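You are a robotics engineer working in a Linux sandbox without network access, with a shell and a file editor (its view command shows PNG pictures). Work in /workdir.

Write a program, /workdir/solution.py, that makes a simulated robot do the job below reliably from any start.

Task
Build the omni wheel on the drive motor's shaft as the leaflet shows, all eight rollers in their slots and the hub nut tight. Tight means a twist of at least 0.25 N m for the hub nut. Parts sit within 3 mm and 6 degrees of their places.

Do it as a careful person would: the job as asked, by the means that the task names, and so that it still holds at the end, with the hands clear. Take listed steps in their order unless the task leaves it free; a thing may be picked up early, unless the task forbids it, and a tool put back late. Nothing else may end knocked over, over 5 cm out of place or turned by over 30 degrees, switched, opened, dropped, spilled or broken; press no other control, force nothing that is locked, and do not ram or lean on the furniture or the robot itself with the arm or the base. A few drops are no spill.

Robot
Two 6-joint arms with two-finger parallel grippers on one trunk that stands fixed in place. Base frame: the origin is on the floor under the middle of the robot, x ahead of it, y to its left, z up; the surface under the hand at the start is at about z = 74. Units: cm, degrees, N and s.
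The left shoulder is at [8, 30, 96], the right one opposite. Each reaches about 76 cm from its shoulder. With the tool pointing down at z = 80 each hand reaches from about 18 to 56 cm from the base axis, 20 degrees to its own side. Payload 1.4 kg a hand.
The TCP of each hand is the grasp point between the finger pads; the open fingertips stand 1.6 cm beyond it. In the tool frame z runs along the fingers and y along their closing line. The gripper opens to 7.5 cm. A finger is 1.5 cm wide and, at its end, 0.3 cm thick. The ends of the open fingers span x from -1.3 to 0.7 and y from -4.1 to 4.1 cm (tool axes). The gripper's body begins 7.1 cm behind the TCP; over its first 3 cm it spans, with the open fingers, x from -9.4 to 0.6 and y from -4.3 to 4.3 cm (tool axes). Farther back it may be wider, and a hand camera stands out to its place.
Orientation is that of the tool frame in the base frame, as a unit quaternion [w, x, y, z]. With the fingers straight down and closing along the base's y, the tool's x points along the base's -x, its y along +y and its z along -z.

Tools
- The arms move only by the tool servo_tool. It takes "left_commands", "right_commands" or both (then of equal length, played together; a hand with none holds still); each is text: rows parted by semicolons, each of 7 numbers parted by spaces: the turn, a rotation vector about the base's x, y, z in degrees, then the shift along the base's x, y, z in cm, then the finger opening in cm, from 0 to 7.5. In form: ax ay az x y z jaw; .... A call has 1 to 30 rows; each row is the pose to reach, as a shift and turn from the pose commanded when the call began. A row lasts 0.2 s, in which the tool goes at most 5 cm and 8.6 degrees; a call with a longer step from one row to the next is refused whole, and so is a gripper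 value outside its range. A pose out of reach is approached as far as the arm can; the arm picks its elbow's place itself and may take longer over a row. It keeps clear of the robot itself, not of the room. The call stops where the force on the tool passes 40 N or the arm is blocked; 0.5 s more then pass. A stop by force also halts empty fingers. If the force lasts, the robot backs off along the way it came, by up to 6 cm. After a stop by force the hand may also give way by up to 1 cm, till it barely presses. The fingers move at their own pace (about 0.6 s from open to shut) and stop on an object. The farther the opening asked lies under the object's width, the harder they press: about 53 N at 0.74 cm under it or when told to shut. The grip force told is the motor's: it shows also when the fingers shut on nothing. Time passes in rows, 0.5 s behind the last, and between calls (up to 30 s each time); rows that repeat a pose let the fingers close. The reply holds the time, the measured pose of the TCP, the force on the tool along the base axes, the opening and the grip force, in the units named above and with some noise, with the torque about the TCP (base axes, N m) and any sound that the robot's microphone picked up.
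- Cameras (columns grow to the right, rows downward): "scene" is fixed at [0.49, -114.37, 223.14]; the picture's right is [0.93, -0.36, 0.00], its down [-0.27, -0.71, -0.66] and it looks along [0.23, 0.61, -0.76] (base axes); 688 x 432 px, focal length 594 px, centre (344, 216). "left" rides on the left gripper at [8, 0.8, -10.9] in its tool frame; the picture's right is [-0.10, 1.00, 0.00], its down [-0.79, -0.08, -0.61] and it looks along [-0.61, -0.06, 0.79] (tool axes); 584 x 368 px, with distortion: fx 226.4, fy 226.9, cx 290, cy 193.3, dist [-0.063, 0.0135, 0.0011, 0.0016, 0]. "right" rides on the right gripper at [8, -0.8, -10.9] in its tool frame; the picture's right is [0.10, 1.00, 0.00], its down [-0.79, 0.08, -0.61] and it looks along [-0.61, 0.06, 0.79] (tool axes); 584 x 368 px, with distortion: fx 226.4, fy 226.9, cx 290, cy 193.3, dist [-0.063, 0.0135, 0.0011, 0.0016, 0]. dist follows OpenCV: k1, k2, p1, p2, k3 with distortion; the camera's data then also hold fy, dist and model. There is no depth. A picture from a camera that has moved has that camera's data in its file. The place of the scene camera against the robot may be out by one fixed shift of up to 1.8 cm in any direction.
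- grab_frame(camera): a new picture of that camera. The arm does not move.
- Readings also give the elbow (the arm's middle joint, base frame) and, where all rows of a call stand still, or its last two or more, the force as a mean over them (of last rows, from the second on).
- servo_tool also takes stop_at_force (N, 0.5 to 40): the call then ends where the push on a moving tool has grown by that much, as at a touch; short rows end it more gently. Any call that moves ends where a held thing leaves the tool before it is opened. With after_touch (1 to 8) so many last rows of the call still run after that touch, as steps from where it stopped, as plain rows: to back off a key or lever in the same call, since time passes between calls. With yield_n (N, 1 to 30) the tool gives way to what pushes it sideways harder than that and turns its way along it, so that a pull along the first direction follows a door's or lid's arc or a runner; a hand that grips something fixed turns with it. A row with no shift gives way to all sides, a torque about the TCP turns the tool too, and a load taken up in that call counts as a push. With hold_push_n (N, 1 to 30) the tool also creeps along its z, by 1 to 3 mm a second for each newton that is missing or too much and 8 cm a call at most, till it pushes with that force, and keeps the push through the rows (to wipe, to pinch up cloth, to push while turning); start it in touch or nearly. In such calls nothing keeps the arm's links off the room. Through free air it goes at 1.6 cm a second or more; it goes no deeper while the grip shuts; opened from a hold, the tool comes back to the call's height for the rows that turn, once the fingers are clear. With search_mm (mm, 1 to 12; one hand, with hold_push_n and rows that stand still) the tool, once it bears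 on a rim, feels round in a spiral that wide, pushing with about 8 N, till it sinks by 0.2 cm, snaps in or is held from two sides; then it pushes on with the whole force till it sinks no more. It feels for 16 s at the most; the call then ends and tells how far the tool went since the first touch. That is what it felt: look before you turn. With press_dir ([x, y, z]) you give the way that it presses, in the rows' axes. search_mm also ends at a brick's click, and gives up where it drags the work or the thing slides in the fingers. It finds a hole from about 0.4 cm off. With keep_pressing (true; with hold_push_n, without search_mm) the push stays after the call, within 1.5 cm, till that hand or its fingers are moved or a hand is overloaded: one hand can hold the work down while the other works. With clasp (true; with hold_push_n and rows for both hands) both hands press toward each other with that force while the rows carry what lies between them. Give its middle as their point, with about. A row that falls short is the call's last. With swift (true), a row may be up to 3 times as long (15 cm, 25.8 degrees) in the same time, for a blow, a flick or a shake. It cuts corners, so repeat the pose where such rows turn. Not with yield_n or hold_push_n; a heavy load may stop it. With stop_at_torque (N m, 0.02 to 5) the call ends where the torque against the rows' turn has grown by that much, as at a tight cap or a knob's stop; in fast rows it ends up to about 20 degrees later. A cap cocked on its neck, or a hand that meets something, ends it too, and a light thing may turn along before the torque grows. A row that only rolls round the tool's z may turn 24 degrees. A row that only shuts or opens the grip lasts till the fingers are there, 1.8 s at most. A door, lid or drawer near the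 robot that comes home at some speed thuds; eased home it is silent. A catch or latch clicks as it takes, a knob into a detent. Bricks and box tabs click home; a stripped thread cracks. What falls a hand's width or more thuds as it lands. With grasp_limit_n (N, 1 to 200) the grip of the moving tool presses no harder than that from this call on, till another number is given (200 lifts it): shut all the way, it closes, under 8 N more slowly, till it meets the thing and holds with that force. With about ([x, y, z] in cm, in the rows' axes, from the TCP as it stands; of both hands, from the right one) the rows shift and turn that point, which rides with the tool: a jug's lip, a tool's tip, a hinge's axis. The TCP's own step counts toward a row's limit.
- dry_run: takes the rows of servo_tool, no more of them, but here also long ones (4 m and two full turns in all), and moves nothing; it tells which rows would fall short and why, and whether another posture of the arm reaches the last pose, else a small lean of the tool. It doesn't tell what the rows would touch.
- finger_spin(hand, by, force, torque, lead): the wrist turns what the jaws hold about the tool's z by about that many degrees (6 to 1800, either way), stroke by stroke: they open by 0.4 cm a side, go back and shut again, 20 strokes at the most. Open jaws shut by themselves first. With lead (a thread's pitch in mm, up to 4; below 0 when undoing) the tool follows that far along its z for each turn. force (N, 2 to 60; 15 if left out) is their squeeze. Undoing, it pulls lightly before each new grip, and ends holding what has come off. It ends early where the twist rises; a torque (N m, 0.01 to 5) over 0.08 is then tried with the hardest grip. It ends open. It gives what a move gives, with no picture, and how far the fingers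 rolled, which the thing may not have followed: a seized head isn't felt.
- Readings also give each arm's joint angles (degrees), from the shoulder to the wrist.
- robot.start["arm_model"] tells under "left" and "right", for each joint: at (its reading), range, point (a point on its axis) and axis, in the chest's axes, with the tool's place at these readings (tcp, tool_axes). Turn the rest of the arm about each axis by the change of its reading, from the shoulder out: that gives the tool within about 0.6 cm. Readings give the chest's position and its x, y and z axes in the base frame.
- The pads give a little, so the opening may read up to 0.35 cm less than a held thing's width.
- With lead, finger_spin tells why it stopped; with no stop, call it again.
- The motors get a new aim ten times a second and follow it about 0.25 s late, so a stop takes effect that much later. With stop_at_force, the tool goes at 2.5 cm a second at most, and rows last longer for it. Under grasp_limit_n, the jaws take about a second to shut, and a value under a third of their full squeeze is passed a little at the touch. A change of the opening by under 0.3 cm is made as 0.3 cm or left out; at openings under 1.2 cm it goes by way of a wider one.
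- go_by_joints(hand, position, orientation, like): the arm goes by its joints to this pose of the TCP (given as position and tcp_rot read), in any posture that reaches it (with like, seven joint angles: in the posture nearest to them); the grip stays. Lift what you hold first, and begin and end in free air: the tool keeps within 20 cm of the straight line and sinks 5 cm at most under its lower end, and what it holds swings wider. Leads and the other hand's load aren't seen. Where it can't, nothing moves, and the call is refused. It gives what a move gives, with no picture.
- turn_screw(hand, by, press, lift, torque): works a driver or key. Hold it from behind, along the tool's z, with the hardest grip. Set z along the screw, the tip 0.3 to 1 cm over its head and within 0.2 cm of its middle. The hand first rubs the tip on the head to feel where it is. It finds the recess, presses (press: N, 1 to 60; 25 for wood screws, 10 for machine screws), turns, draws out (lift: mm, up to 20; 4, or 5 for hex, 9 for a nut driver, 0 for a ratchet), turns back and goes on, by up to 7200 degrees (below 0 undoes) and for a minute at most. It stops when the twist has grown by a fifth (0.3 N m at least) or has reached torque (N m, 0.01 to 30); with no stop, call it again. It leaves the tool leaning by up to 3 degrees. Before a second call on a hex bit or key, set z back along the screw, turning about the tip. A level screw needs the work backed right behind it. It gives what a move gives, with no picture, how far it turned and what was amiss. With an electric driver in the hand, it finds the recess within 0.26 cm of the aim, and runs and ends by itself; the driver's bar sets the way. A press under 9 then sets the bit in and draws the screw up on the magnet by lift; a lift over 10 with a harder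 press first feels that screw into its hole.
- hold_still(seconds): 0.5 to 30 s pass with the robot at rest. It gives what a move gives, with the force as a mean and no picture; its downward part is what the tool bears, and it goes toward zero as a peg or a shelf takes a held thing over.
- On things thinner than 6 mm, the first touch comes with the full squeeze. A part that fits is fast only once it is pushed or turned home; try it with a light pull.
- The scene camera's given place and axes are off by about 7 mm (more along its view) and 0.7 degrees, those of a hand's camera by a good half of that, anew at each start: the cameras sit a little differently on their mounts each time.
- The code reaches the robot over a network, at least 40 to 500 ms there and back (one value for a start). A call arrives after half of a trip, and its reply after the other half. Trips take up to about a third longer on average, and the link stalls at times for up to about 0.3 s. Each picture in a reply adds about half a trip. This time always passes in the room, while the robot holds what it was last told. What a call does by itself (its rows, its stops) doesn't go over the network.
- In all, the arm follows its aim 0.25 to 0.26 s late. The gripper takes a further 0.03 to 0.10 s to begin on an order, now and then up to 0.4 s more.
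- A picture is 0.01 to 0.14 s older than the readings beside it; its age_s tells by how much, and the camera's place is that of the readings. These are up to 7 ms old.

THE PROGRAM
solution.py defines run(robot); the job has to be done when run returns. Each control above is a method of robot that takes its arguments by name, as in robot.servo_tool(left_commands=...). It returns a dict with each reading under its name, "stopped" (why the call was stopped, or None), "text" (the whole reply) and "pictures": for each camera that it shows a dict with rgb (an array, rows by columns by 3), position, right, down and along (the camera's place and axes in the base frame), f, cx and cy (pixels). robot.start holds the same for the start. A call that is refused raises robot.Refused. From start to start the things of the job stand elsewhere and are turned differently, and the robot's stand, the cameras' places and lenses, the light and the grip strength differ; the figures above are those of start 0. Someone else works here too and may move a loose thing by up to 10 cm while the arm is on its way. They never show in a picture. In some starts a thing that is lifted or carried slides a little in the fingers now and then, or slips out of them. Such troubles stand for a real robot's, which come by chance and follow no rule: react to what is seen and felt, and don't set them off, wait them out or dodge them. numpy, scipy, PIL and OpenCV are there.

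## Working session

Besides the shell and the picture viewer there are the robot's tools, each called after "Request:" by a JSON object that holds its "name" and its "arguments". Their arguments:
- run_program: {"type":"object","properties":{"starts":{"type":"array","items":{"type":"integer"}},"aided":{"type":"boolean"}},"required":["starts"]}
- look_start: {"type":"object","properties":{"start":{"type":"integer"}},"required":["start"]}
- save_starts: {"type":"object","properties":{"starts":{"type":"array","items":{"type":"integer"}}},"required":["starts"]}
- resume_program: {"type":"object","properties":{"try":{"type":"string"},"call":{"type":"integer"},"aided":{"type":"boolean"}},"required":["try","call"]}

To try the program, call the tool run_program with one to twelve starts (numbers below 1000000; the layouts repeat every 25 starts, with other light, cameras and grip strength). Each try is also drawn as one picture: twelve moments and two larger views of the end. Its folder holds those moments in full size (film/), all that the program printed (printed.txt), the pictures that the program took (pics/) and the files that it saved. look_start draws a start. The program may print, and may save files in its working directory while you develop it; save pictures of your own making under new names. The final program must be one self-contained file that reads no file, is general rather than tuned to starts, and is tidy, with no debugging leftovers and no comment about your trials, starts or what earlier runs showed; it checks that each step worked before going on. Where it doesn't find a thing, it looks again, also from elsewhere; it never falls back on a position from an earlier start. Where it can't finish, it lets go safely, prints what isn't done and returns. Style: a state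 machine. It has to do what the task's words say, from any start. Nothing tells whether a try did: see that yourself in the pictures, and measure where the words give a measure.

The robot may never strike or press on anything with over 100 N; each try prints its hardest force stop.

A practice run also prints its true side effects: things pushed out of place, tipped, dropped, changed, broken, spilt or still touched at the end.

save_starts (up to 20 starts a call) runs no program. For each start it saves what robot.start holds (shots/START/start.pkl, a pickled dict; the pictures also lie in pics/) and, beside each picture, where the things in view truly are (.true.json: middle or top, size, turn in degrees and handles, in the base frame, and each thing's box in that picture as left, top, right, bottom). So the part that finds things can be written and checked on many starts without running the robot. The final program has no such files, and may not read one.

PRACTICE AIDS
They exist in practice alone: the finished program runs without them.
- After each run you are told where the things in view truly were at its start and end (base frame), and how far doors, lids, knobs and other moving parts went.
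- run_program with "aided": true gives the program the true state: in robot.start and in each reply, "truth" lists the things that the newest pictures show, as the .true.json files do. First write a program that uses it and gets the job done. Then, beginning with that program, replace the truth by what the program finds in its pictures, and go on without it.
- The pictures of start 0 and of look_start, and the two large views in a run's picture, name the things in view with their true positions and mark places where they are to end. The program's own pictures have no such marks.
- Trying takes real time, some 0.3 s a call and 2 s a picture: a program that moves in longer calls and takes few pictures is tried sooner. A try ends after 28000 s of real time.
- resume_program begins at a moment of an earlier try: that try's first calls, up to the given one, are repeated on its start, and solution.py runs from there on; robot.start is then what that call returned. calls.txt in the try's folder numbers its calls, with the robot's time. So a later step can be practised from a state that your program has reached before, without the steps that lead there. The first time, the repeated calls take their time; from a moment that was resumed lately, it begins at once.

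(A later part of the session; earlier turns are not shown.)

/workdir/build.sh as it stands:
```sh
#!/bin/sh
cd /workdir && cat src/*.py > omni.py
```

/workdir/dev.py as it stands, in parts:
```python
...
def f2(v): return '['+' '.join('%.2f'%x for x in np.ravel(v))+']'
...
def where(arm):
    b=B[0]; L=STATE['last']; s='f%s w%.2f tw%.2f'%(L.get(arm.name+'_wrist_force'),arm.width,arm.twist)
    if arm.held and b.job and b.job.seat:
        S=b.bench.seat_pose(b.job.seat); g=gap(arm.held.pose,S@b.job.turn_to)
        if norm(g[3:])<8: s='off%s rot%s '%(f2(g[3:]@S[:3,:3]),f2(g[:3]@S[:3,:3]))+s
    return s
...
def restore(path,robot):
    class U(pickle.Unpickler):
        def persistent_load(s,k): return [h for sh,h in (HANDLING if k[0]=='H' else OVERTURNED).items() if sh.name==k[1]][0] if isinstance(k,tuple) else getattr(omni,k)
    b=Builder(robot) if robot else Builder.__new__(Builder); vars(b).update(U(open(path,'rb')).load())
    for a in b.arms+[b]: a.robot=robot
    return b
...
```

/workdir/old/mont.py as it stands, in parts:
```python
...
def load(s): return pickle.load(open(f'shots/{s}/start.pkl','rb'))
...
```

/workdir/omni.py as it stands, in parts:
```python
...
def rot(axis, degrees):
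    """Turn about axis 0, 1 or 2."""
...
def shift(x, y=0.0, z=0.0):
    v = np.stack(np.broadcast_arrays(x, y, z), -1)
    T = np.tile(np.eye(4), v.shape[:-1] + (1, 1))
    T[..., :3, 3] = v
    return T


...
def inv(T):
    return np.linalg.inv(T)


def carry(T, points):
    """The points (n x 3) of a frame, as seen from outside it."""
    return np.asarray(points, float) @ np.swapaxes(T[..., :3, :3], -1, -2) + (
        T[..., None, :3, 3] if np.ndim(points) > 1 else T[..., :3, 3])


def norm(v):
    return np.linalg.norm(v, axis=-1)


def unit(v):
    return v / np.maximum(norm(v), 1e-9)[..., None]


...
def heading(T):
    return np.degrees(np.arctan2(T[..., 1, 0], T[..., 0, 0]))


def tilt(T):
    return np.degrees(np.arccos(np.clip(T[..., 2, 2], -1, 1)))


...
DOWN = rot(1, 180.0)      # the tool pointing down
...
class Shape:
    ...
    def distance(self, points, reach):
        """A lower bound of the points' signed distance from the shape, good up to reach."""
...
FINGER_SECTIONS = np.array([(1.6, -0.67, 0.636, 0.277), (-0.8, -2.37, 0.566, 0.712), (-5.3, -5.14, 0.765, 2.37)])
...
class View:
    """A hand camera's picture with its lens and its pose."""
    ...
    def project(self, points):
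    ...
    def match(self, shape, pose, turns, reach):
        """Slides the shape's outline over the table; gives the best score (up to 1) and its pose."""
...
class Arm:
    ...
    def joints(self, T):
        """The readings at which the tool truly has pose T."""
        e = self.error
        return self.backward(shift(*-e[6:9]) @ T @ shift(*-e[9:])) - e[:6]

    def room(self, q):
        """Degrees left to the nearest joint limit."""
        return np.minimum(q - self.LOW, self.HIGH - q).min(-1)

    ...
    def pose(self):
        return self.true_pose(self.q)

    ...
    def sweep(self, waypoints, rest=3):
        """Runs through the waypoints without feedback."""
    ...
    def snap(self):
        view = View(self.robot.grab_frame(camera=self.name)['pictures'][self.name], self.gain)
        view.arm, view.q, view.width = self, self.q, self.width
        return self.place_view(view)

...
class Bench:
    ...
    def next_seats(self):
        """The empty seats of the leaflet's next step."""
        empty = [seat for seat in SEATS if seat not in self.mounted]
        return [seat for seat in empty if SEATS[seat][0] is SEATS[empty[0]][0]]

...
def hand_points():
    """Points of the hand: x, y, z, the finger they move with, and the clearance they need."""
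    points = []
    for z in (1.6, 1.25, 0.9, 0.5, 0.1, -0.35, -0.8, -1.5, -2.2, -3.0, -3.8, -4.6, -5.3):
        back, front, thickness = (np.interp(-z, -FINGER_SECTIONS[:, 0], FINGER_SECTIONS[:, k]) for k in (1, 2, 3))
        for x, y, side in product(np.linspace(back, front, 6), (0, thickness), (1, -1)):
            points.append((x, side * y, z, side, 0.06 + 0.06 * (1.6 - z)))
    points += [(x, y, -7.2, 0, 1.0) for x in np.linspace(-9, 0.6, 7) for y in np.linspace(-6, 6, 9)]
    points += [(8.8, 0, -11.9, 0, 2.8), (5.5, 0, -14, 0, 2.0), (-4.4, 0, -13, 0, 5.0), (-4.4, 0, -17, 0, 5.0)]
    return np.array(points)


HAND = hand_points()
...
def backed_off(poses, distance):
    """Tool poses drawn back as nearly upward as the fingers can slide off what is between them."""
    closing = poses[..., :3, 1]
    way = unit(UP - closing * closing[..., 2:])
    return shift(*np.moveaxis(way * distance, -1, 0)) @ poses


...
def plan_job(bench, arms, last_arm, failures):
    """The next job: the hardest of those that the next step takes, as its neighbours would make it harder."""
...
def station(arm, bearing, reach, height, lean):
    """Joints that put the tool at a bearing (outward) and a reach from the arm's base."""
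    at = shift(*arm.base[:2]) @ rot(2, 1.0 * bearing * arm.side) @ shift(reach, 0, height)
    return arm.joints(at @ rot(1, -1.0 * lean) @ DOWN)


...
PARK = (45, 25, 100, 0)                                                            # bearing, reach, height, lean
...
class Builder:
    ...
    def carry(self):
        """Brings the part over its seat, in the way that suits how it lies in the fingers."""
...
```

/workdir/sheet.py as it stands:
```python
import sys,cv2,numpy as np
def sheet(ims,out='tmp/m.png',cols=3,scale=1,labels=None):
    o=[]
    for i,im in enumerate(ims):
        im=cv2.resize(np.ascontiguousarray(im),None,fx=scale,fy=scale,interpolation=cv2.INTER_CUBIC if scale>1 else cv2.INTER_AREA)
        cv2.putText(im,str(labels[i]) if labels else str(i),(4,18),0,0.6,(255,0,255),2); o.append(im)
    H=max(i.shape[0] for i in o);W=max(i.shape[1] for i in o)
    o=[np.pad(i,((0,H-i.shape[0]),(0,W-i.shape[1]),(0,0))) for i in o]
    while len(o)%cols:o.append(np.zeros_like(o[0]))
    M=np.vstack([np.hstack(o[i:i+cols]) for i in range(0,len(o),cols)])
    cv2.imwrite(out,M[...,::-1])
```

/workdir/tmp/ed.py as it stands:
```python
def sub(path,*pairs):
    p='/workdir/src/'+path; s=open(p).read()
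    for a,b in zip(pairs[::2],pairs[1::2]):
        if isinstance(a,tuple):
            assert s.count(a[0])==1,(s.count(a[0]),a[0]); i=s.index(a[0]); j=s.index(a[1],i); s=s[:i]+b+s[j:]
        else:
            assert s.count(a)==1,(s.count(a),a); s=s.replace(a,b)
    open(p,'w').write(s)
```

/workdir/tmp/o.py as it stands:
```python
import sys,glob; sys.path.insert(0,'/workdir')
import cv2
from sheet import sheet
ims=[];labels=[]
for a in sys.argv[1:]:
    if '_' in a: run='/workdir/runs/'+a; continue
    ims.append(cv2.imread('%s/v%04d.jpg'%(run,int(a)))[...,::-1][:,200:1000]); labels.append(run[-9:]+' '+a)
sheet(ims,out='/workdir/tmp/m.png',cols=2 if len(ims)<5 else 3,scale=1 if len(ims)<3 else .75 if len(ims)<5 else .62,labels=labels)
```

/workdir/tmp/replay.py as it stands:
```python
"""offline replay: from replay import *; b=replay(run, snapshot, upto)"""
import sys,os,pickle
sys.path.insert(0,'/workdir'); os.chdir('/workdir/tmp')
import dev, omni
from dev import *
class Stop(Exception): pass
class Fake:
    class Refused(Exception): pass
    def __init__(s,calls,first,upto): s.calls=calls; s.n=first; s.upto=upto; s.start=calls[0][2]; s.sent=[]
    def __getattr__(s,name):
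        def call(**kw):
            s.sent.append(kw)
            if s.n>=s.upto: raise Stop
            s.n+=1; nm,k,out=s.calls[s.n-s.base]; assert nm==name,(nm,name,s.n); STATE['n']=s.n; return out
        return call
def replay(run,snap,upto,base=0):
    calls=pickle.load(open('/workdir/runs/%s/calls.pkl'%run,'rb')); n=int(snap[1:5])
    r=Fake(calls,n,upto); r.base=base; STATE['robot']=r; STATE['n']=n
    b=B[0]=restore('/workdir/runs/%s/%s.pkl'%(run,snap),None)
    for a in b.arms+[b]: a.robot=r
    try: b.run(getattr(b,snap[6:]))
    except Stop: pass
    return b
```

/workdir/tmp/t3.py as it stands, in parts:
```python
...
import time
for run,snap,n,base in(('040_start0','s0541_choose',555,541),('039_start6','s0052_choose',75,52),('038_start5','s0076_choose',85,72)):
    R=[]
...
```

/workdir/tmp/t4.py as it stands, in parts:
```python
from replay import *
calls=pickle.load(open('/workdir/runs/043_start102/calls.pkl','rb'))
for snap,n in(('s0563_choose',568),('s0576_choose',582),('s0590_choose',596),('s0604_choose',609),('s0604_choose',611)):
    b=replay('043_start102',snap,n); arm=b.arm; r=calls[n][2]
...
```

```bash
cd /workdir/tmp; cat > t5.py <<'E'
from replay import *
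def pts(s,w,tk):
    P=[]
    for z in np.arange(1.6,-7.2,-.2):
        th=np.interp(-z,-FINGER_SECTIONS[:,0],FINGER_SECTIONS[:,3])*tk
        for x in np.linspace(-.67-s*(1.6-z),0.6,30):
            for y in (0,th/2,th):
                for side in(1,-1): P.append((x,side*(y+w/2),z))
    return np.array(P)
for run,snap,n,base in[('043_start102',s,n,0) for s,n in(('s0563_choose',568),('s0576_choose',582),('s0590_choose',596),('s0604_choose',609),('s0604_choose',611))]+[('040_start0','s0541_choose',558,541)]:
    try: b=replay(run,snap,n,base)
    except Exception as e: print(e); continue
    arm=b.arm
    for tk in(1,.3):
      o=[]
      for s in(.62,.7,.8,.9,1,1.1):
        P=pts(s,arm.width,tk); W=carry(arm.pose,P)
        d=np.min([t.shape.distance(carry(inv(t.pose),W),3) for t in b.bench.mounted.values()],0); o.append('%.2f'%d.min())
      print(n,tk,o,f2(P[d.argmin()]))
E
python3 t5.py; python3 - <<'E'
import cv2
a=cv2.imread('/workdir/start0/pics/000_scene.png'); print(a.shape)
E
ls /workdir/runs/043_start102/film | head -20
```

```text
568 1 ['1.42', '1.09', '0.71', '0.33', '0.05', '-0.08'] [-6.39 4.10 -3.60]
568 0.3 ['1.12', '0.84', '0.56', '0.44', '0.09', '-0.18'] [-6.61 3.78 -3.80]
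582 1 ['1.13', '0.90', '0.59', '0.42', '0.29', '0.13'] [-5.95 4.79 -3.20]
582 0.3 ['1.31', '1.33', '1.27', '0.96', '0.66', '0.41'] [-5.51 3.63 -2.80]
596 1 ['0.94', '0.65', '0.35', '0.21', '-0.09', '-0.10'] [-6.61 3.19 -3.80]
596 0.3 ['0.94', '0.65', '0.35', '0.21', '-0.09', '-0.24'] [-6.39 3.46 -3.60]
609 1 ['1.12', '0.93', '0.74', '0.35', '0.24', '0.04'] [-5.51 4.66 -2.80]
609 0.3 ['1.16', '1.05', '1.05', '0.83', '0.55', '0.31'] [-4.85 3.58 -2.20]
611 1 ['1.04', '0.85', '0.65', '0.26', '0.11', '-0.06'] [-5.51 4.63 -2.80]
611 0.3 ['1.11', '1.04', '0.99', '0.69', '0.40', '0.14'] [-5.07 3.57 -2.40]
@558 Setback: the right arm was stopped on its way
558 1 ['3.00', '3.00', '3.00', '3.00', '3.00', '3.00'] [-0.67 2.27 1.60]
558 0.3 ['3.00', '3.00', '3.00', '3.00', '3.00', '3.00'] [-0.67 2.27 1.60]
(432, 688, 3)
00_0s.png
01_38s.png
02_75s.png
03_140s.png
04_220s.png
05_313s.png
06_435s.png
07_606s.png
08_800s.png
09_995s.png
10_1167s.png
11_1312s.png
```

```bash
cd /workdir; cat > solution.py <<'E'
import sys
sys.path.insert(0,'/workdir')
import dev
from dev import *
def body(b):
    L,R=b.arms
    R.jaw=6.4; L.jaw=7.5
    R.sweep([station(R,*PARK)]); 
    out=[]
    # the right hand lies level and looks at the left one
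    TR=shift(38,-12,104)@rot(2,65.)@rot(1,-75.)@DOWN
    print(R.room(R.joints(TR)))
    L.jaw=6.4
    for k,turn in enumerate((0.,-90.,-45.)):
        TL=shift(40,18,100)@rot(2,turn)@DOWN
        print(L.room(L.joints(TL)))
        L.sweep([L.joints(TL)])
        if k==0: R.sweep([R.joints(TR)])
        v=R.snap(); out.append((v.rgb,v.pose,v.focal,v.centre,v.dist,L.pose,L.width))
    pickle.dump(out,open('hand.pkl','wb'))
def run(robot):
    dev.run(robot,'/workdir/runs/043_start101/s0040_choose.pkl',body)
E
ls runs/043_start101/*choose.pkl | head -2; cd tmp; cat > t6.py <<'E'
from replay import *
b=restore('/workdir/runs/043_start101/s0040_choose.pkl',None); L,R=b.arms
for TR in [shift(38,-12,104)@rot(2,65.)@rot(1,-75.)@DOWN, shift(38,-8,104)@rot(2,65.)@rot(1,-65.)@DOWN, shift(40,-5,104)@rot(2,75.)@rot(1,-55.)@DOWN]:
    C=TR@R.mount
    print(f2(R.joints(TR)),R.room(R.joints(TR)),f2(C[:3,3]),f2(C[:3,2]))
print(f2(L.pose[:3,3]),f2(R.pose[:3,3]))
E
python3 t6.py
```

```text
runs/043_start101/s0040_choose.pkl
runs/043_start101/s0066_choose.pkl
[10.62 -16.10 135.71 -6.27 53.97 18.57] 23.896710526263206 [33.44 -23.75 99.09] [0.34 0.86 0.38]
[21.36 -12.07 124.67 8.77 40.90 20.66] 27.92822774304493 [33.16 -20.35 101.34] [0.36 0.91 0.22]
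[25.20 2.46 102.56 30.97 40.81 33.04] 39.189537774634175 [37.31 -18.25 103.68] [0.20 0.98 0.04]
[42.78 14.91 89.90] [23.88 -48.18 100.48]
```

```bash
cd /workdir; sed -i 's/TR=shift(38,-12,104)@rot(2,65.)@rot(1,-75.)@DOWN/TR=shift(38,-4,104)@rot(2,72.)@rot(1,-60.)@DOWN/; s/TL=shift(40,18,100)/TL=shift(40,14,100)/' solution.py
```

```text
(no output)
```

Request:
{"name": "resume_program", "arguments": {"try": "043_start101", "call": 40}}

```text
start 101: the program ran to its end; ended at 93 s after 8 calls; force stops 0; side effects: none; picture: runs/044_start101/film.png
truly, at the start (base frame, cm): slotted wheel half middle [39.2, 33.7, 75.4], turned -34.0 degrees; wheel cover middle [48.4, -1.4, 74.9], turned 17.0 degrees; roller middle [37.0, 51.1, 76.1], turned -86.0 degrees; roller middle [41.6, 51.4, 76.1], turned -86.0 degrees; roller middle [46.1, 51.7, 76.1], turned -86.0 degrees; roller middle [50.7, 52.0, 76.1], turned -86.0 degrees; roller middle [46.0, -22.1, 76.1], turned -78.0 degrees; roller middle [50.5, -21.2, 76.1], turned -78.0 degrees; roller middle [55.1, -20.2, 76.1], turned -78.0 degrees; roller middle [59.6, -19.3, 76.1], turned -78.0 degrees; hub nut middle [51.2, -34.4, 74.9], turned 37.0 degrees; roller cradle middle [52.9, -20.7, 75.1], turned -78.0 degrees; parts board middle [39.7, -71.0, 74.8], turned -90.0 degrees; tape measure middle [83.0, -32.0, 77.3], turned -65.0 degrees
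truly, at the end (base frame, cm): slotted wheel half middle [39.2, 33.7, 75.4], turned -34.0 degrees; wheel cover middle [48.4, -1.4, 74.9], turned 17.0 degrees; roller middle [37.0, 51.1, 76.1], turned -86.0 degrees; roller middle [41.6, 51.4, 76.1], turned -86.0 degrees; roller middle [46.1, 51.7, 76.1], turned -86.0 degrees; roller middle [50.7, 52.0, 76.1], turned -86.0 degrees; roller middle [50.5, -21.2, 76.1], turned -78.0 degrees; roller middle [55.1, -20.2, 76.1], turned -78.0 degrees; roller middle [59.6, -19.3, 76.1], turned -78.0 degrees; hub nut middle [51.2, -34.4, 74.9], turned 37.0 degrees; roller cradle middle [52.9, -20.7, 75.1], turned -78.0 degrees; wheel leaflet middle [76.9, 16.8, 87.3], turned -93.0 degrees; roller cradle middle [43.9, 51.6, 75.1], turned -86.0 degrees
35.80888016256303
-3.7428758773215662
-0.6803620971714395
-3.956349530941793
half:0/0/0 roller:0/0/0 cover:0/0/0 nut:0/0/0 real 4 s
```

```bash
cd /workdir/tmp; cat > t7.py <<'E'
import sys; sys.path.insert(0,'/workdir')
from dbg import *
from sheet import sheet
ims=[]
for rgb,pose,focal,centre,dist,T,w in pickle.load(open('/workdir/runs/044_start101/hand.pkl','rb')):
    v=View.__new__(View); v.pose,v.focal,v.centre,v.dist=pose,focal,centre,dist
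    im=cv2.resize(np.clip(255*(np.clip(rgb,0,255)/255)**.55,0,255).astype(np.uint8),None,fx=4,fy=4,interpolation=cv2.INTER_CUBIC)
    P=HAND[:,:3]+HAND[:,3:4]*[0,w/2,0]
    for p,h in zip(v.project(carry(T,P)),HAND):
        c=tuple(((p+.5)*4).astype(int).tolist()); cv2.circle(im,c,1,(255,0,0) if h[3] else (0,255,0),-1)
        if h[4]>1.5: cv2.circle(im,c,int(h[4]*4*focal[0]/norm(carry(T,h[:3])-pose[:3,3])),(0,255,0),1)
    c=((v.project(carry(T,[-2,0,-10]))+.5)*4).astype(int)
    ims.append(im[max(c[1]-520,0):c[1]+420,max(c[0]-400,0):c[0]+400].copy())
sheet(ims,out='/workdir/tmp/m.png',cols=3,scale=.8,labels=['0','90','45'])
E
python3 t7.py
```

```text
(no output)
```

View /workdir/tmp/m.png

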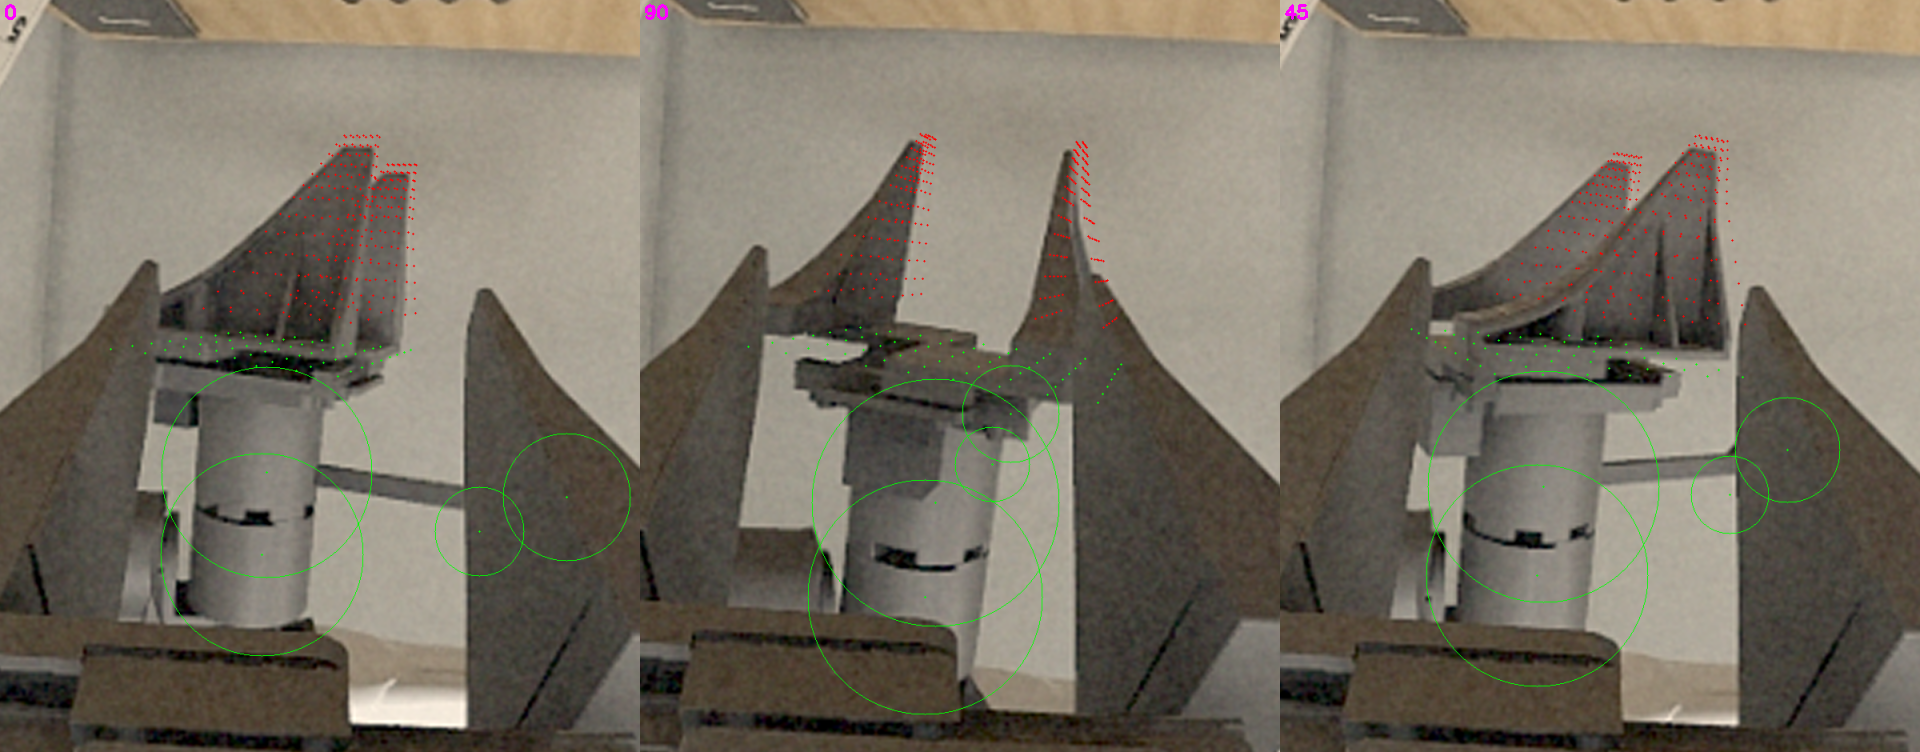

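```bash
cd /workdir/tmp; cat > t8.py <<'E'
import sys; sys.path.insert(0,'/workdir')
from dbg import *
from sheet import sheet
ims=[]
D=pickle.load(open('/workdir/runs/044_start101/hand.pkl','rb'))
for k,plane in((0,'xz'),(2,'xz'),(1,'yz')):
    rgb,pose,focal,centre,dist,T,w=D[k]
    v=View.__new__(View); v.pose,v.focal,v.centre,v.dist=pose,focal,centre,dist
    eye=carry(inv(T),pose[:3,3]); print(eye.round(1),w)
    S=36; u,z=np.meshgrid(np.arange(-13,5,1/S) if plane=='xz' else np.arange(-9,9,1/S),np.arange(3,-22,-1/S))
    P=np.stack([u,u*0+np.sign(eye[1])*(w/2+.3),z] if plane=='xz' else [u*0,u,z],-1)
    px=v.project(carry(T,P.reshape(-1,3))).reshape(*u.shape,2).astype(np.float32)
    im=cv2.remap(np.clip(255*(np.clip(rgb,0,255)/255)**.55,0,255).astype(np.uint8),px,None,cv2.INTER_CUBIC)
    im[::S,::3]=(255,0,0); im[::3,::S]=(255,0,0); im[3*S]=(0,0,255); im[:,(13 if plane=='xz' else 9)*S]=(0,0,255)
    ims.append(im)
sheet(ims,out='/workdir/tmp/m.png',cols=3,scale=1,labels=['0','45','90'])
E
python3 t8.py
```

```text
[  8.2 -30.3  -3.6] 6.4
[-16.4 -27.1  -3.7] 6.4
[-30.6  -7.7  -3.2] 6.4
```

View /workdir/tmp/m.png

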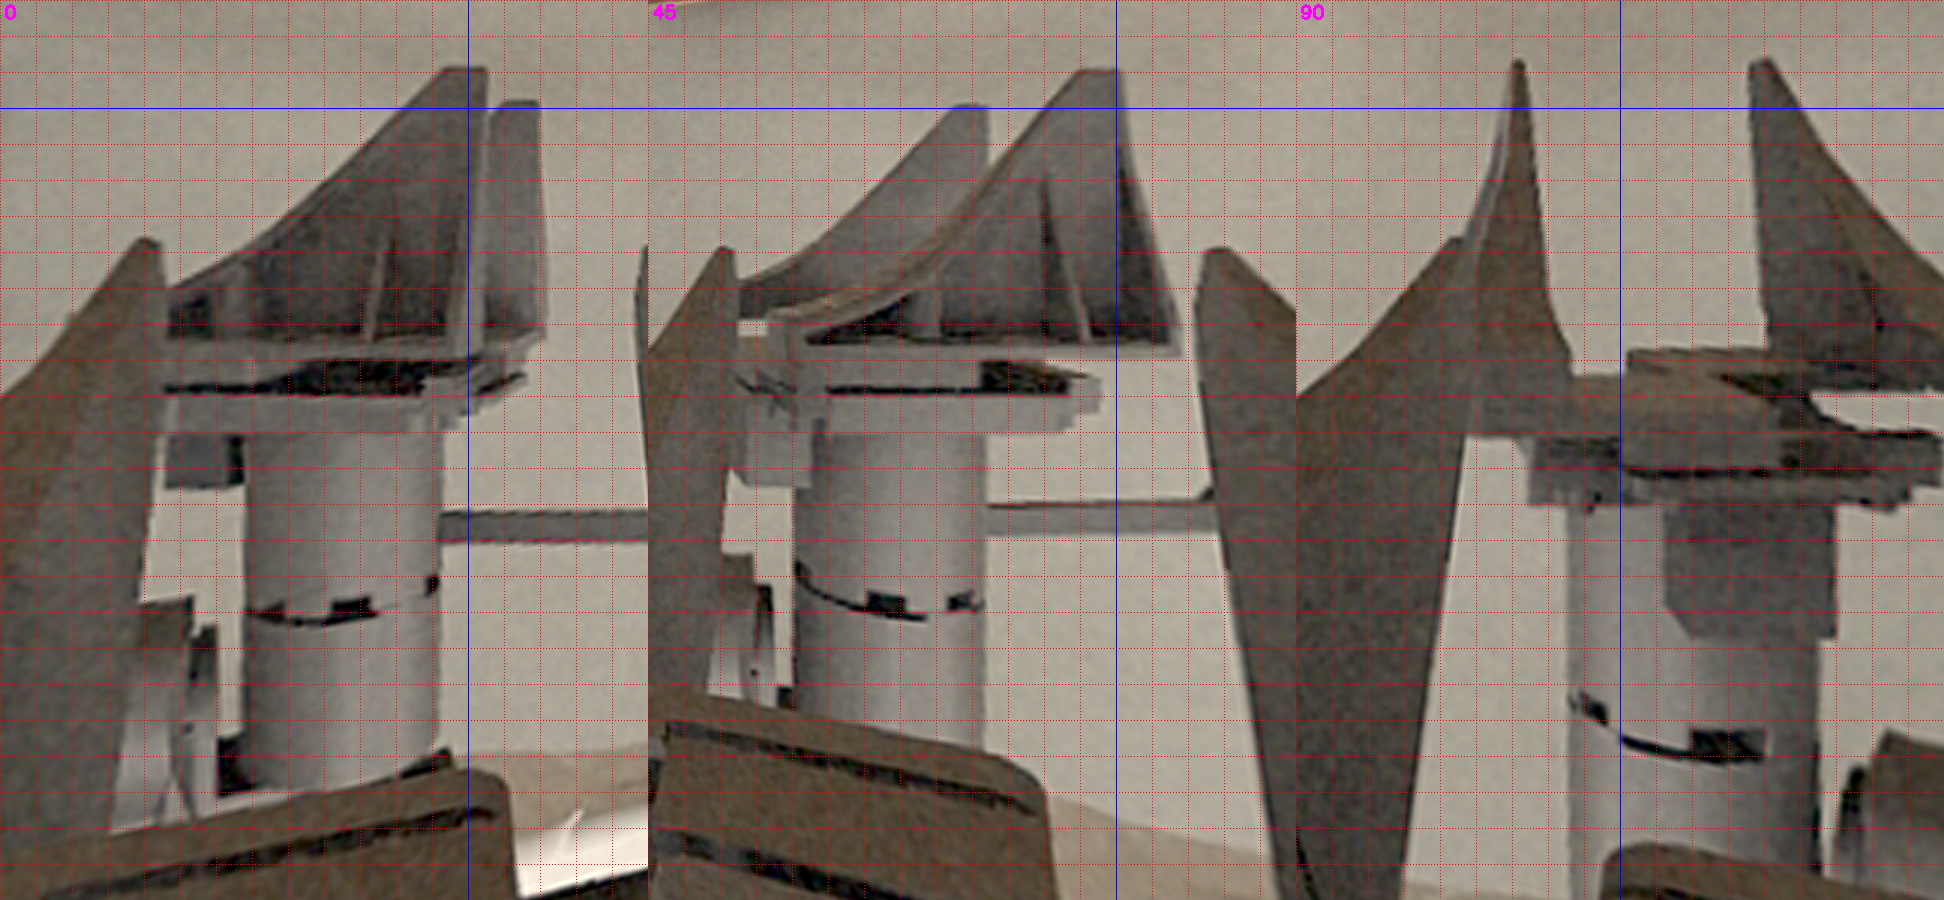

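```bash
cd /workdir/tmp; cat > e1.py <<'E'
from ed import sub
sub('f_plan.py',
("        back, front, thickness = (np.interp","            points.append((x, side * y"),
'''        front, thickness = (np.interp(-z, -FINGER_SECTIONS[:, 0], FINGER_SECTIONS[:, k]) for k in (2, 3))
        back = np.interp(z, (-5.3, -3.7, -0.8, 1.6), (-9.4, -6.5, -2.7, -0.67))      # it flares where no camera sees it
        for x, y, side in product(np.linspace(back, front, 5 - int(0.6 * back)), (0, thickness), (1, -1)):
''')
E
cp ../omni.py omni_old.py; python3 e1.py; cd ..; ./build.sh; cd tmp; cat > t9.py <<'E'
from replay import *
import glob, omni_old
from multiprocessing import Pool
NEW=omni.HAND; OLD=omni_old.HAND
def one(p):
    b=restore(p,None)
    if b.bench.missing or not b.bench.next_seats(): return None
    o=[]
    for H in(OLD,NEW):
        omni.HAND=H; j=plan_job(b.bench,b.arms,b.arm,b.failures)
        o.append((j.arm.name[0],j.seat,round(float(j.cost),1),round(180-float(tilt(j.grip))),round(float(tilt(j.turn_from))),round(float(heading(j.grasp)))))
    return p[-35:],o
print(len(OLD),len(NEW),os.cpu_count())
with Pool(os.cpu_count()) as P:
    R=[r for r in P.map(one,sorted(glob.glob('/workdir/runs/043_*/s*_choose.pkl')+glob.glob('/workdir/runs/035_*/s*_choose.pkl'))) if r]
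print(len(R),sum(o[0]!=o[1] for _,o in R))
for p,o in R:
    if o[1][1] is None or o[1][2]>o[0][2]+.7 or o[1][2]>4: print(p,o)
E
OMP_NUM_THREADS=1 python3 t9.py
```

```text
379 419 2
Still running in the background as job /tmp/bash_jobs.1000/46131fa131ee (pid 7367).
```

```bash
cd /workdir/tmp; python3 o.py 043_start102 89 91 99 101
```

```text
(no output)
```

View /workdir/tmp/m.png

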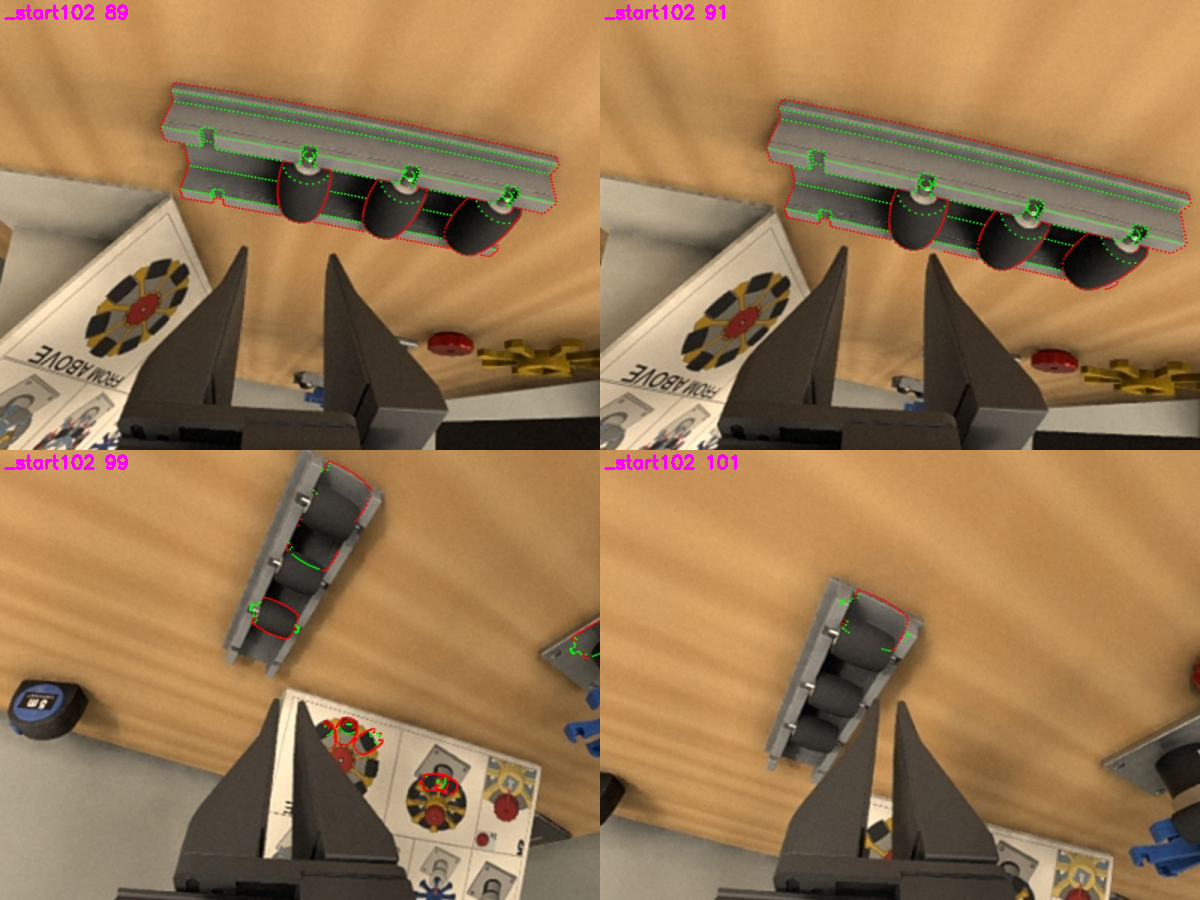

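```bash
cd /workdir/tmp; cat > t4.py <<'E'
from replay import *
calls=pickle.load(open('/workdir/runs/043_start102/calls.pkl','rb'))
for snap,n in(('s0087_choose',90),('s0087_choose',92),('s0087_choose',93)):
    b=replay('043_start102',snap,n); arm=b.arm; r=calls[n][2]
    T=arm.pose; R=T[:3,:3]
    F=np.array(r.get(arm.name+'_mean force',r[arm.name+'_wrist_force'])); M=np.array(r[arm.name+'_torque'])*100
    f,m=F@R,M@R; p=np.cross(f,m)/(f@f)
    print(n,arm.name,'miss',f2(gap(T,b.job.grasp)[3:]@R),f2(gap(T,b.job.grasp)),'F tool',f2(f),'line',f2(p),f2(unit(f)),'q',f2(arm.q),f2(arm.joints(b.job.grasp)))
    print(f2(carry(inv(b.job.part.pose)@T,[[0,1.8,1.6],[0,-1.8,1.6]])), r['text'][-300:])
E
python3 t4.py; cat /tmp/bash_jobs.1000/46131fa131ee/stdout
```

```text
90 right miss [-1.84 -1.18 -2.83] [0.32 -2.55 0.29 0.70 0.24 3.50] F tool [-0.17 1.89 -0.66] line [0.36 0.18 0.44] [-0.09 0.94 -0.33] q [12.32 70.14 36.63 62.20 27.29 81.54] [12.18 74.08 36.40 60.96 27.47 81.34]
[0.30 0.97 2.40 0.32 -2.59 2.94] t_width: 3.6
right_gripper_force: 0.1
right_joint angles: [12.2, 70.3, 0.0, 36.4, 62.2, 62.6, -81.6]
right_elbow: [32.2, -24.29, 104.89]
right joints allow a turn about the tool's z of: [10.0, -30.0]
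chest position: [-0.02, -0.01, 96.0]
chest axes: [[1.0, 0.0, 0.0], [0.0, 1.0, 0.0], [0.0, 0.0, 1.0]]
92 right miss [-1.48 -1.73 -1.99] [0.64 -3.63 0.29 1.29 0.41 2.71] F tool [-1.31 2.44 -5.31] line [1.16 1.46 0.38] [-0.22 0.41 -0.89] q [12.32 71.38 36.19 60.30 27.38 81.60] [12.16 73.97 36.65 60.85 27.46 81.43]
[0.42 0.32 1.59 0.43 -3.23 2.20] : 3.6
right_gripper_force: 0.0
right_joint angles: [12.2, 71.6, 0.0, 35.7, 60.4, 62.5, -81.6]
right_elbow: [32.39, -24.29, 104.3]
right joints allow a turn about the tool's z of: [10.0, -30.0]
chest position: [-0.03, -0.01, 96.0]
chest axes: [[1.0, 0.0, 0.0001], [0.0, 1.0, 0.0], [-0.0001, 0.0, 1.0]]
93 right miss [-1.41 -2.18 -1.92] [1.44 -4.32 0.12 1.72 0.39 2.70] F tool [-3.10 0.61 -6.81] line [0.56 2.47 -0.03] [-0.41 0.08 -0.91] q [12.03 71.80 35.62 59.61 28.04 81.60] [12.16 73.97 36.65 60.85 27.46 81.43]
[0.38 -0.13 1.58 0.38 -3.67 2.24] h: 3.6
right_gripper_force: 0.0
right_joint angles: [11.8, 71.8, 0.0, 35.6, 59.5, 61.8, -81.6]
right_elbow: [32.5, -24.4, 104.18]
right joints allow a turn about the tool's z of: [10.0, -30.0]
chest position: [-0.03, -0.01, 96.0]
chest axes: [[1.0, 0.0, 0.0002], [0.0, 1.0, 0.0], [-0.0002, 0.0, 1.0]]
379 419 2
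```

```bash
cd /workdir/tmp; cat > t4.py <<'E'
from replay import *
calls=pickle.load(open('/workdir/runs/043_start102/calls.pkl','rb'))
for snap,ns in(('s0064_choose',(66,68,70)),('s0087_choose',(88,90,92,93))):
  for n in ns:
    b=replay('043_start102',snap,n); arm=b.arm
    print(n,'q',f2(arm.q),'aim-q',f2(arm.aim-arm.q),'fr',f2(arm.friction),'sag',f2(arm.sag)); print('    goal2.5',f2(arm.joints(backed_off(b.job.grasp,2.5))),'goal0',f2(arm.joints(b.job.grasp)))
E
python3 t4.py; cat /tmp/bash_jobs.1000/46131fa131ee/stdout
```

```text
66 q [15.62 64.29 44.27 50.89 14.91 79.06] aim-q [0.07 1.49 -1.63 -0.44 0.82 0.82] fr [0.45 1.25 0.52 0.72 0.72 0.72] sag [0.00 -0.20 0.00 0.00 0.00 0.00]
    goal2.5 [15.24 66.48 45.75 46.83 15.01 79.17] goal0 [15.11 71.68 40.81 46.60 15.06 79.29]
68 q [14.94 67.74 44.01 48.47 15.21 79.54] aim-q [-0.53 1.12 -0.56 -1.27 0.52 0.34] fr [0.46 1.26 0.53 0.79 0.72 0.72] sag [-0.01 -0.19 -0.01 -0.07 0.00 0.00]
    goal2.5 [14.86 67.81 43.97 47.92 15.06 79.10] goal0 [14.74 73.12 38.79 47.82 15.10 79.22]
70 q [14.92 72.50 39.72 47.57 15.24 79.33] aim-q [-0.51 1.19 -0.40 -1.27 0.49 -0.88] fr [0.46 1.28 0.51 0.85 0.72 0.74] sag [-0.01 -0.17 0.01 -0.13 0.00 -0.02]
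    goal2.5 [15.03 67.38 44.89 47.35 15.25 79.05] goal0 [14.91 72.63 39.85 47.17 15.29 79.17]
88 q [12.34 67.77 37.07 65.09 26.45 80.31] aim-q [0.04 2.13 -2.18 0.85 0.92 0.91] fr [0.49 1.44 0.55 0.85 0.74 0.74] sag [0.02 -0.33 0.00 -0.16 -0.02 -0.02]
    goal2.5 [11.90 70.11 38.55 62.54 27.42 81.38] goal0 [11.88 73.25 37.95 60.01 27.43 81.41]
90 q [12.32 70.14 36.63 62.20 27.29 81.54] aim-q [0.05 1.94 -1.73 0.28 0.90 0.49] fr [0.49 1.51 0.55 0.78 0.76 0.71] sag [0.02 -0.25 0.00 -0.09 0.01 -0.06]
    goal2.5 [12.20 70.97 36.95 63.50 27.47 81.31] goal0 [12.18 74.08 36.40 60.96 27.47 81.34]
92 q [12.32 71.38 36.19 60.30 27.38 81.60] aim-q [0.05 3.84 -1.29 -0.32 0.81 0.43] fr [0.49 1.59 0.55 0.70 0.76 0.71] sag [0.02 -0.18 0.00 -0.01 0.01 -0.06]
    goal2.5 [12.18 70.85 37.21 63.39 27.46 81.40] goal0 [12.16 73.97 36.65 60.85 27.46 81.43]
93 q [12.03 71.80 35.62 59.61 28.04 81.60] aim-q [-0.08 3.42 1.46 -0.65 0.15 0.43] fr [0.49 1.59 0.55 0.70 0.76 0.71] sag [0.02 -0.18 0.00 -0.01 0.01 -0.06]
    goal2.5 [12.18 70.85 37.21 63.39 27.46 81.40] goal0 [12.16 73.97 36.65 60.85 27.46 81.43]
379 419 2
```

```bash
cd /workdir/tmp; cat > t4.py <<'E'
import pickle,glob,re,collections
C=collections.Counter(); ex={}
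for run in sorted(glob.glob('/workdir/runs/043_start*')):
    calls=pickle.load(open(run+'/calls.pkl','rb'))
    for n,c in enumerate(calls):
        if c[0]!='servo_tool': continue
        for l in c[2]['text'].split('\n'):
            if not re.match(r'(time|left_|right_|chest|left joints|right joints|stops so)',l):
                k=re.sub(r'-?[\d.]+','#',l); C[k]+=1; ex.setdefault(k,[]).append((run[-3:],n,l))
for k,v in C.most_common(): print(v,ex[k][0][2][:230],[e[:2] for e in ex[k][:14]])
E
python3 t4.py;  cat /tmp/bash_jobs.1000/46131fa131ee/stdout
```

```text
8 stopped in row 5 (left hand): the torque grew by the amount asked; the commanded pose is now the measured one [('101', 457), ('103', 450), ('104', 467), ('105', 472), ('106', 449), ('107', 506), ('108', 574), ('111', 540)]
3 stopped in row 11 (right hand): the torque grew by the amount asked; the commanded pose is now the measured one [('100', 504), ('109', 580), ('113', 494)]
1 stopped in row 1 (right hand): the force on the tool passed its limit at 40 N (the readings are from after the stop); the commanded pose is now the measured one [('102', 612)]
1 heard: thud [('108', 365)]
1 stopped in row 7 (left hand): the held thing left the tool; the commanded pose is now the measured one [('108', 365)]
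1 stopped in row 11 (right hand): the force on the tool changed by as much as was asked; the commanded pose now lies on the row's line, as far along as the tool got [('111', 268)]
1 stopped in row 10 (left hand): the force on the tool changed by as much as was asked; the commanded pose now lies on the row's line, as far along as the tool got [('111', 319)]
379 419 2
```

```bash
cd /workdir; f=runs/043_start109/dev.txt; sed -n '8,125p' $f | grep -v "fit .*slotted\|trim\|relax" | cut -c1-140
```

```text
 err [-0.65 1.50 -0.68 -1.04 4.07 1.53 -0.82 -0.22 1.01 0.02 0.14 -0.10] [-0.02 0.30 -0.11]
 err [-0.00 1.80 0.32 0.55 -1.54 -0.68 0.82 0.22 1.29 0.13 0.11 -0.22] [0.45 0.06 0.40]
CHOOSE @40 t=74
 job left slotted half [51.43 13.71 74.00] -> half cost 0.6 lean 30 roll 0
FETCH @40 t=74
   sweep 41 f[-0.1, -0.3, 1.2] w4.22 tw0.05
   glide 43 f[0.0, 0.7, 0.8] w4.22 tw0.00
   glide 45 f[0.7, 0.7, 0.8] w4.22 tw0.00
   shut 48 f[-0.9, -0.3, 4.1] w2.55 tw0.01
   glide 49 f[0.0, 0.1, -2.2] w2.55 tw-0.01
CARRY @50 t=92
   sweep 51 off[-0.18 0.60 5.67] rot[0.65 0.94 0.83] f[-2.3, 2.7, -1.1] w2.55 tw0.00
   fit 52 motor q0.91 n88 e73 b0.24 [-0.10 -0.47 0.37 0.32 0.43 0.09] 
   => seen off[-0.40 0.14 5.61] rot[0.73 1.41 0.48] f[-2.3, 2.7, -1.1] w2.55 tw0.00
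   glide 53 off[-0.33 0.16 5.23] rot[0.57 0.73 -0.30] f[2.5, -3.8, -0.5] w2.55 tw0.03
   fit 54 motor q0.93 n87 e76 b0.32 [0.14 0.18 0.11 -0.10 0.08 0.06] 
   => seen off[-0.28 0.11 5.17] rot[0.44 0.56 -0.46] f[2.5, -3.8, -0.5] w2.55 tw0.03
   glide 55 off[-0.16 -0.01 5.63] rot[0.06 0.25 -0.27] f[-0.1, -0.5, -1.9] w2.51 tw0.01
   fit 59 motor q0.89 n84 e75 b0.30 [-0.04 -0.09 -0.41 -0.12 -0.31 -0.02] 
   => seen off[0.12 0.27 5.28] rot[-0.41 0.07 0.24] f[0.9, -0.2, -0.8] w2.51 tw-0.02
   glide 60 off[-0.14 -0.02 5.05] rot[0.20 0.51 -0.15] f[-3.3, 3.0, -2.0] w2.51 tw-0.04
   fit 63 motor q0.91 n84 e73 b0.27 [-0.07 0.04 0.03 -0.05 -0.01 -0.09] 
   => seen off[0.11 -0.07 5.62] rot[0.10 -0.18 -0.04] f[-0.4, -0.7, -0.1] w2.51 tw0.04
SEAT @63 t=109
   glide 64 off[-0.40 -0.03 2.98] rot[-3.77 -3.41 -0.38] f[1.8, -3.5, -0.4] w2.51 tw0.00
   fit 65 motor q0.96 n73 e54 b0.17 [0.15 0.22 -0.27 -0.09 -0.01 0.17] 
   => seen off[-0.35 0.01 2.81] rot[-3.90 -3.59 -0.10] f[1.8, -3.5, -0.4] w2.51 tw0.00
   glide 66 off[-0.31 -0.02 2.68] rot[-3.98 -3.68 -0.10] f[1.0, -0.5, -0.2] w2.51 tw-0.05
   fit 69 motor q0.90 n76 e55 b0.20 [0.03 -0.27 0.21 0.18 0.01 0.04] 
   => seen off[-0.27 0.15 3.03] rot[-4.06 -3.43 -0.07] f[0.6, -0.9, -1.3] w2.51 tw-0.02
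   fit 72 motor q0.91 n76 e55 b0.26 [0.08 0.22 -0.06 -0.11 0.04 -0.04] 
   => seen off[-0.03 0.18 3.14] rot[-4.40 -3.71 0.16] f[1.6, -1.7, -0.7] w2.51 tw0.00
   dip 73 off[-0.10 0.22 2.43] rot[-4.13 -3.34 0.21] f[-0.8, -0.1, 1.4] w2.51 tw0.00
   bear 74 off[-0.22 -0.03 0.60] rot[-1.75 -0.82 0.06] f[-2.5, 3.0, -0.6] w2.51 tw0.02
   ENTER True
   bear 75 off[-0.21 0.07 -0.21] rot[0.02 0.57 -0.01] f[-3.0, 1.7, 5.1] w2.51 tw-0.02
   fit 76 motor q0.57 n106 e7 b0.50 [-0.85 0.22 0.03 0.19 0.09 -0.42] 
   => seen off[-0.42 -0.12 0.21] rot[1.12 0.28 -0.06] f[-3.0, 1.7, 5.1] w2.51 tw-0.02
   bear 77 off[-0.36 -0.16 0.18] rot[0.70 0.25 0.89] f[-3.0, 0.4, 12.3] w2.51 tw-0.10
   fit 78 motor q0.57 n115 e9 b0.43 [-0.03 -0.09 -0.14 0.03 -0.04 -0.01] 
   => seen off[-0.38 -0.13 0.18] rot[0.72 0.30 1.05] f[-3.0, 0.4, 12.3] w2.51 tw-0.10
   bear 79 off[-0.34 -0.01 0.33] rot[0.55 -0.12 -1.88] f[-1.5, -3.1, 6.7] w2.51 tw0.11
   fit 80 motor q0.57 n102 e7 b0.65 [0.29 0.11 0.31 0.12 0.13 0.07] 
   => seen off[-0.47 -0.10 0.26] rot[0.24 -0.25 -2.20] f[-1.5, -3.1, 6.7] w2.51 tw0.11
   bear 81 off[-0.44 -0.18 0.16] rot[0.24 0.59 -0.25] f[-8.1, 1.1, 7.1] w2.51 tw-0.01
   fit 82 motor q0.57 n110 e8 b0.40 [-0.12 -0.16 -0.17 -0.03 -0.08 -0.03] 
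   => seen off[-0.39 -0.12 0.19] rot[0.39 0.73 -0.07] f[-8.1, 1.1, 7.1] w2.51 tw-0.01
   PRESS False
   glide 84 off[-0.39 -0.14 2.67] rot[0.35 0.71 -0.03] f[1.5, 0.4, -2.0] w2.51 tw-0.05
   glide 85 off[-0.45 -0.25 2.82] rot[3.68 -3.31 -0.17] f[3.1, -1.9, -0.7] w2.51 tw-0.02
   fit 86 motor q0.93 n72 e51 b0.19 [0.51 0.02 0.12 -0.38 -0.13 0.38] 
   => seen off[-0.08 -0.02 2.43] rot[3.15 -3.33 -0.31] f[3.1, -1.9, -0.7] w2.51 tw-0.02
   glide 87 off[-0.28 -0.12 3.08] rot[3.08 -3.53 -0.05] f[0.1, 0.5, -1.6] w2.51 tw-0.02
   fit 90 motor q0.94 n71 e57 b0.08 [-0.00 -0.09 -0.16 -0.01 -0.04 0.06] 
   => seen off[-0.14 -0.21 3.20] rot[3.07 -3.86 0.19] f[0.4, 1.3, -2.2] w2.51 tw-0.02
   dip 91 off[-0.14 -0.15 2.43] rot[3.58 -3.78 0.29] f[-1.7, 2.1, 0.5] w2.51 tw-0.01
   bear 92 off[-0.15 0.20 0.94] rot[1.94 -0.57 0.24] f[-1.3, 1.3, -0.2] w2.51 tw-0.01
   ENTER True
   bear 93 off[-0.25 0.12 -0.30] rot[0.49 0.42 0.05] f[-1.1, -1.0, 10.7] w2.51 tw0.01
   fit 94 motor q0.57 n111 e9 b0.49 [-0.67 0.28 -0.14 0.13 0.12 -0.48] 
   => seen off[-0.42 -0.09 0.19] rot[1.03 0.10 0.16] f[-1.1, -1.0, 10.7] w2.51 tw0.01
   bear 95 off[-0.27 -0.09 0.16] rot[0.55 0.04 1.12] f[-2.5, -0.1, 10.8] w2.51 tw-0.03
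   fit 96 motor q0.57 n114 e9 b0.42 [-0.00 -0.10 -0.09 0.11 0.04 -0.01] 
   => seen off[-0.36 -0.13 0.16] rot[0.55 0.14 1.27] f[-2.5, -0.1, 10.8] w2.51 tw-0.03
   bear 97 off[-0.31 -0.01 0.28] rot[0.89 0.17 -1.66] f[-3.5, -2.2, 9.1] w2.51 tw0.16
   fit 98 motor q0.57 n104 e6 b0.53 [0.31 0.04 0.41 0.11 0.13 0.06] 
   => seen off[-0.43 -0.10 0.22] rot[0.56 0.06 -2.10] f[-3.5, -2.2, 9.1] w2.51 tw0.16
   bear 99 off[-0.36 -0.19 0.20] rot[0.23 0.31 -0.69] f[-6.7, 1.5, 6.6] w2.51 tw0.00
   fit 100 motor q0.58 n108 e10 b0.56 [-0.22 -0.16 -0.29 0.08 -0.10 -0.02] 
   => seen off[-0.42 -0.12 0.23] rot[0.47 0.46 -0.39] f[-6.7, 1.5, 6.6] w2.51 tw0.00
   PRESS False
   glide 102 off[-0.43 -0.17 2.97] rot[0.29 0.40 -0.17] f[0.0, -0.1, -2.5] w2.51 tw0.01
   glide 103 off[-0.43 -0.15 3.06] rot[-4.16 -3.23 -0.23] f[3.4, -2.6, -0.4] w2.51 tw0.00
   fit 104 motor q0.89 n80 e52 b0.24 [0.89 -0.15 0.13 -0.33 -0.07 0.41] 
   => seen off[-0.08 0.09 2.65] rot[-5.09 -2.96 -0.31] f[3.4, -2.6, -0.4] w2.51 tw0.00
   glide 105 off[-0.07 -0.09 3.40] rot[-4.09 -4.34 0.15] f[1.4, -2.0, -0.6] w2.51 tw-0.01
   fit 106 motor q0.94 n80 e57 b0.21 [-0.40 -0.08 -0.16 0.07 -0.14 0.01] 
   => seen off[-0.12 -0.03 3.39] rot[-3.64 -4.22 0.33] f[1.4, -2.0, -0.6] w2.51 tw-0.01
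   dip 107 off[-0.32 0.14 2.49] rot[-2.70 -3.27 0.41] f[-2.1, 2.5, -0.1] w2.51 tw0.01
   bear 108 off[0.02 -0.49 2.48] rot[-2.49 -2.09 -0.10] f[-2.7, 2.0, 3.2] w2.51 tw0.02
   ENTER False
   glide 110 off[-0.03 -0.42 3.38] rot[-2.23 -1.91 -0.07] f[-1.7, 1.8, -2.1] w2.51 tw0.05
   glide 111 off[-0.10 -0.21 3.14] rot[3.09 -3.96 0.07] f[-1.4, 1.7, -1.1] w2.51 tw-0.01
   fit 112 motor q0.97 n73 e58 b0.01 [0.15 0.18 0.27 -0.18 0.04 -0.11] 
   => seen off[0.05 -0.22 3.23] rot[2.93 -4.19 -0.25] f[-1.4, 1.7, -1.1] w2.51 tw-0.01
```

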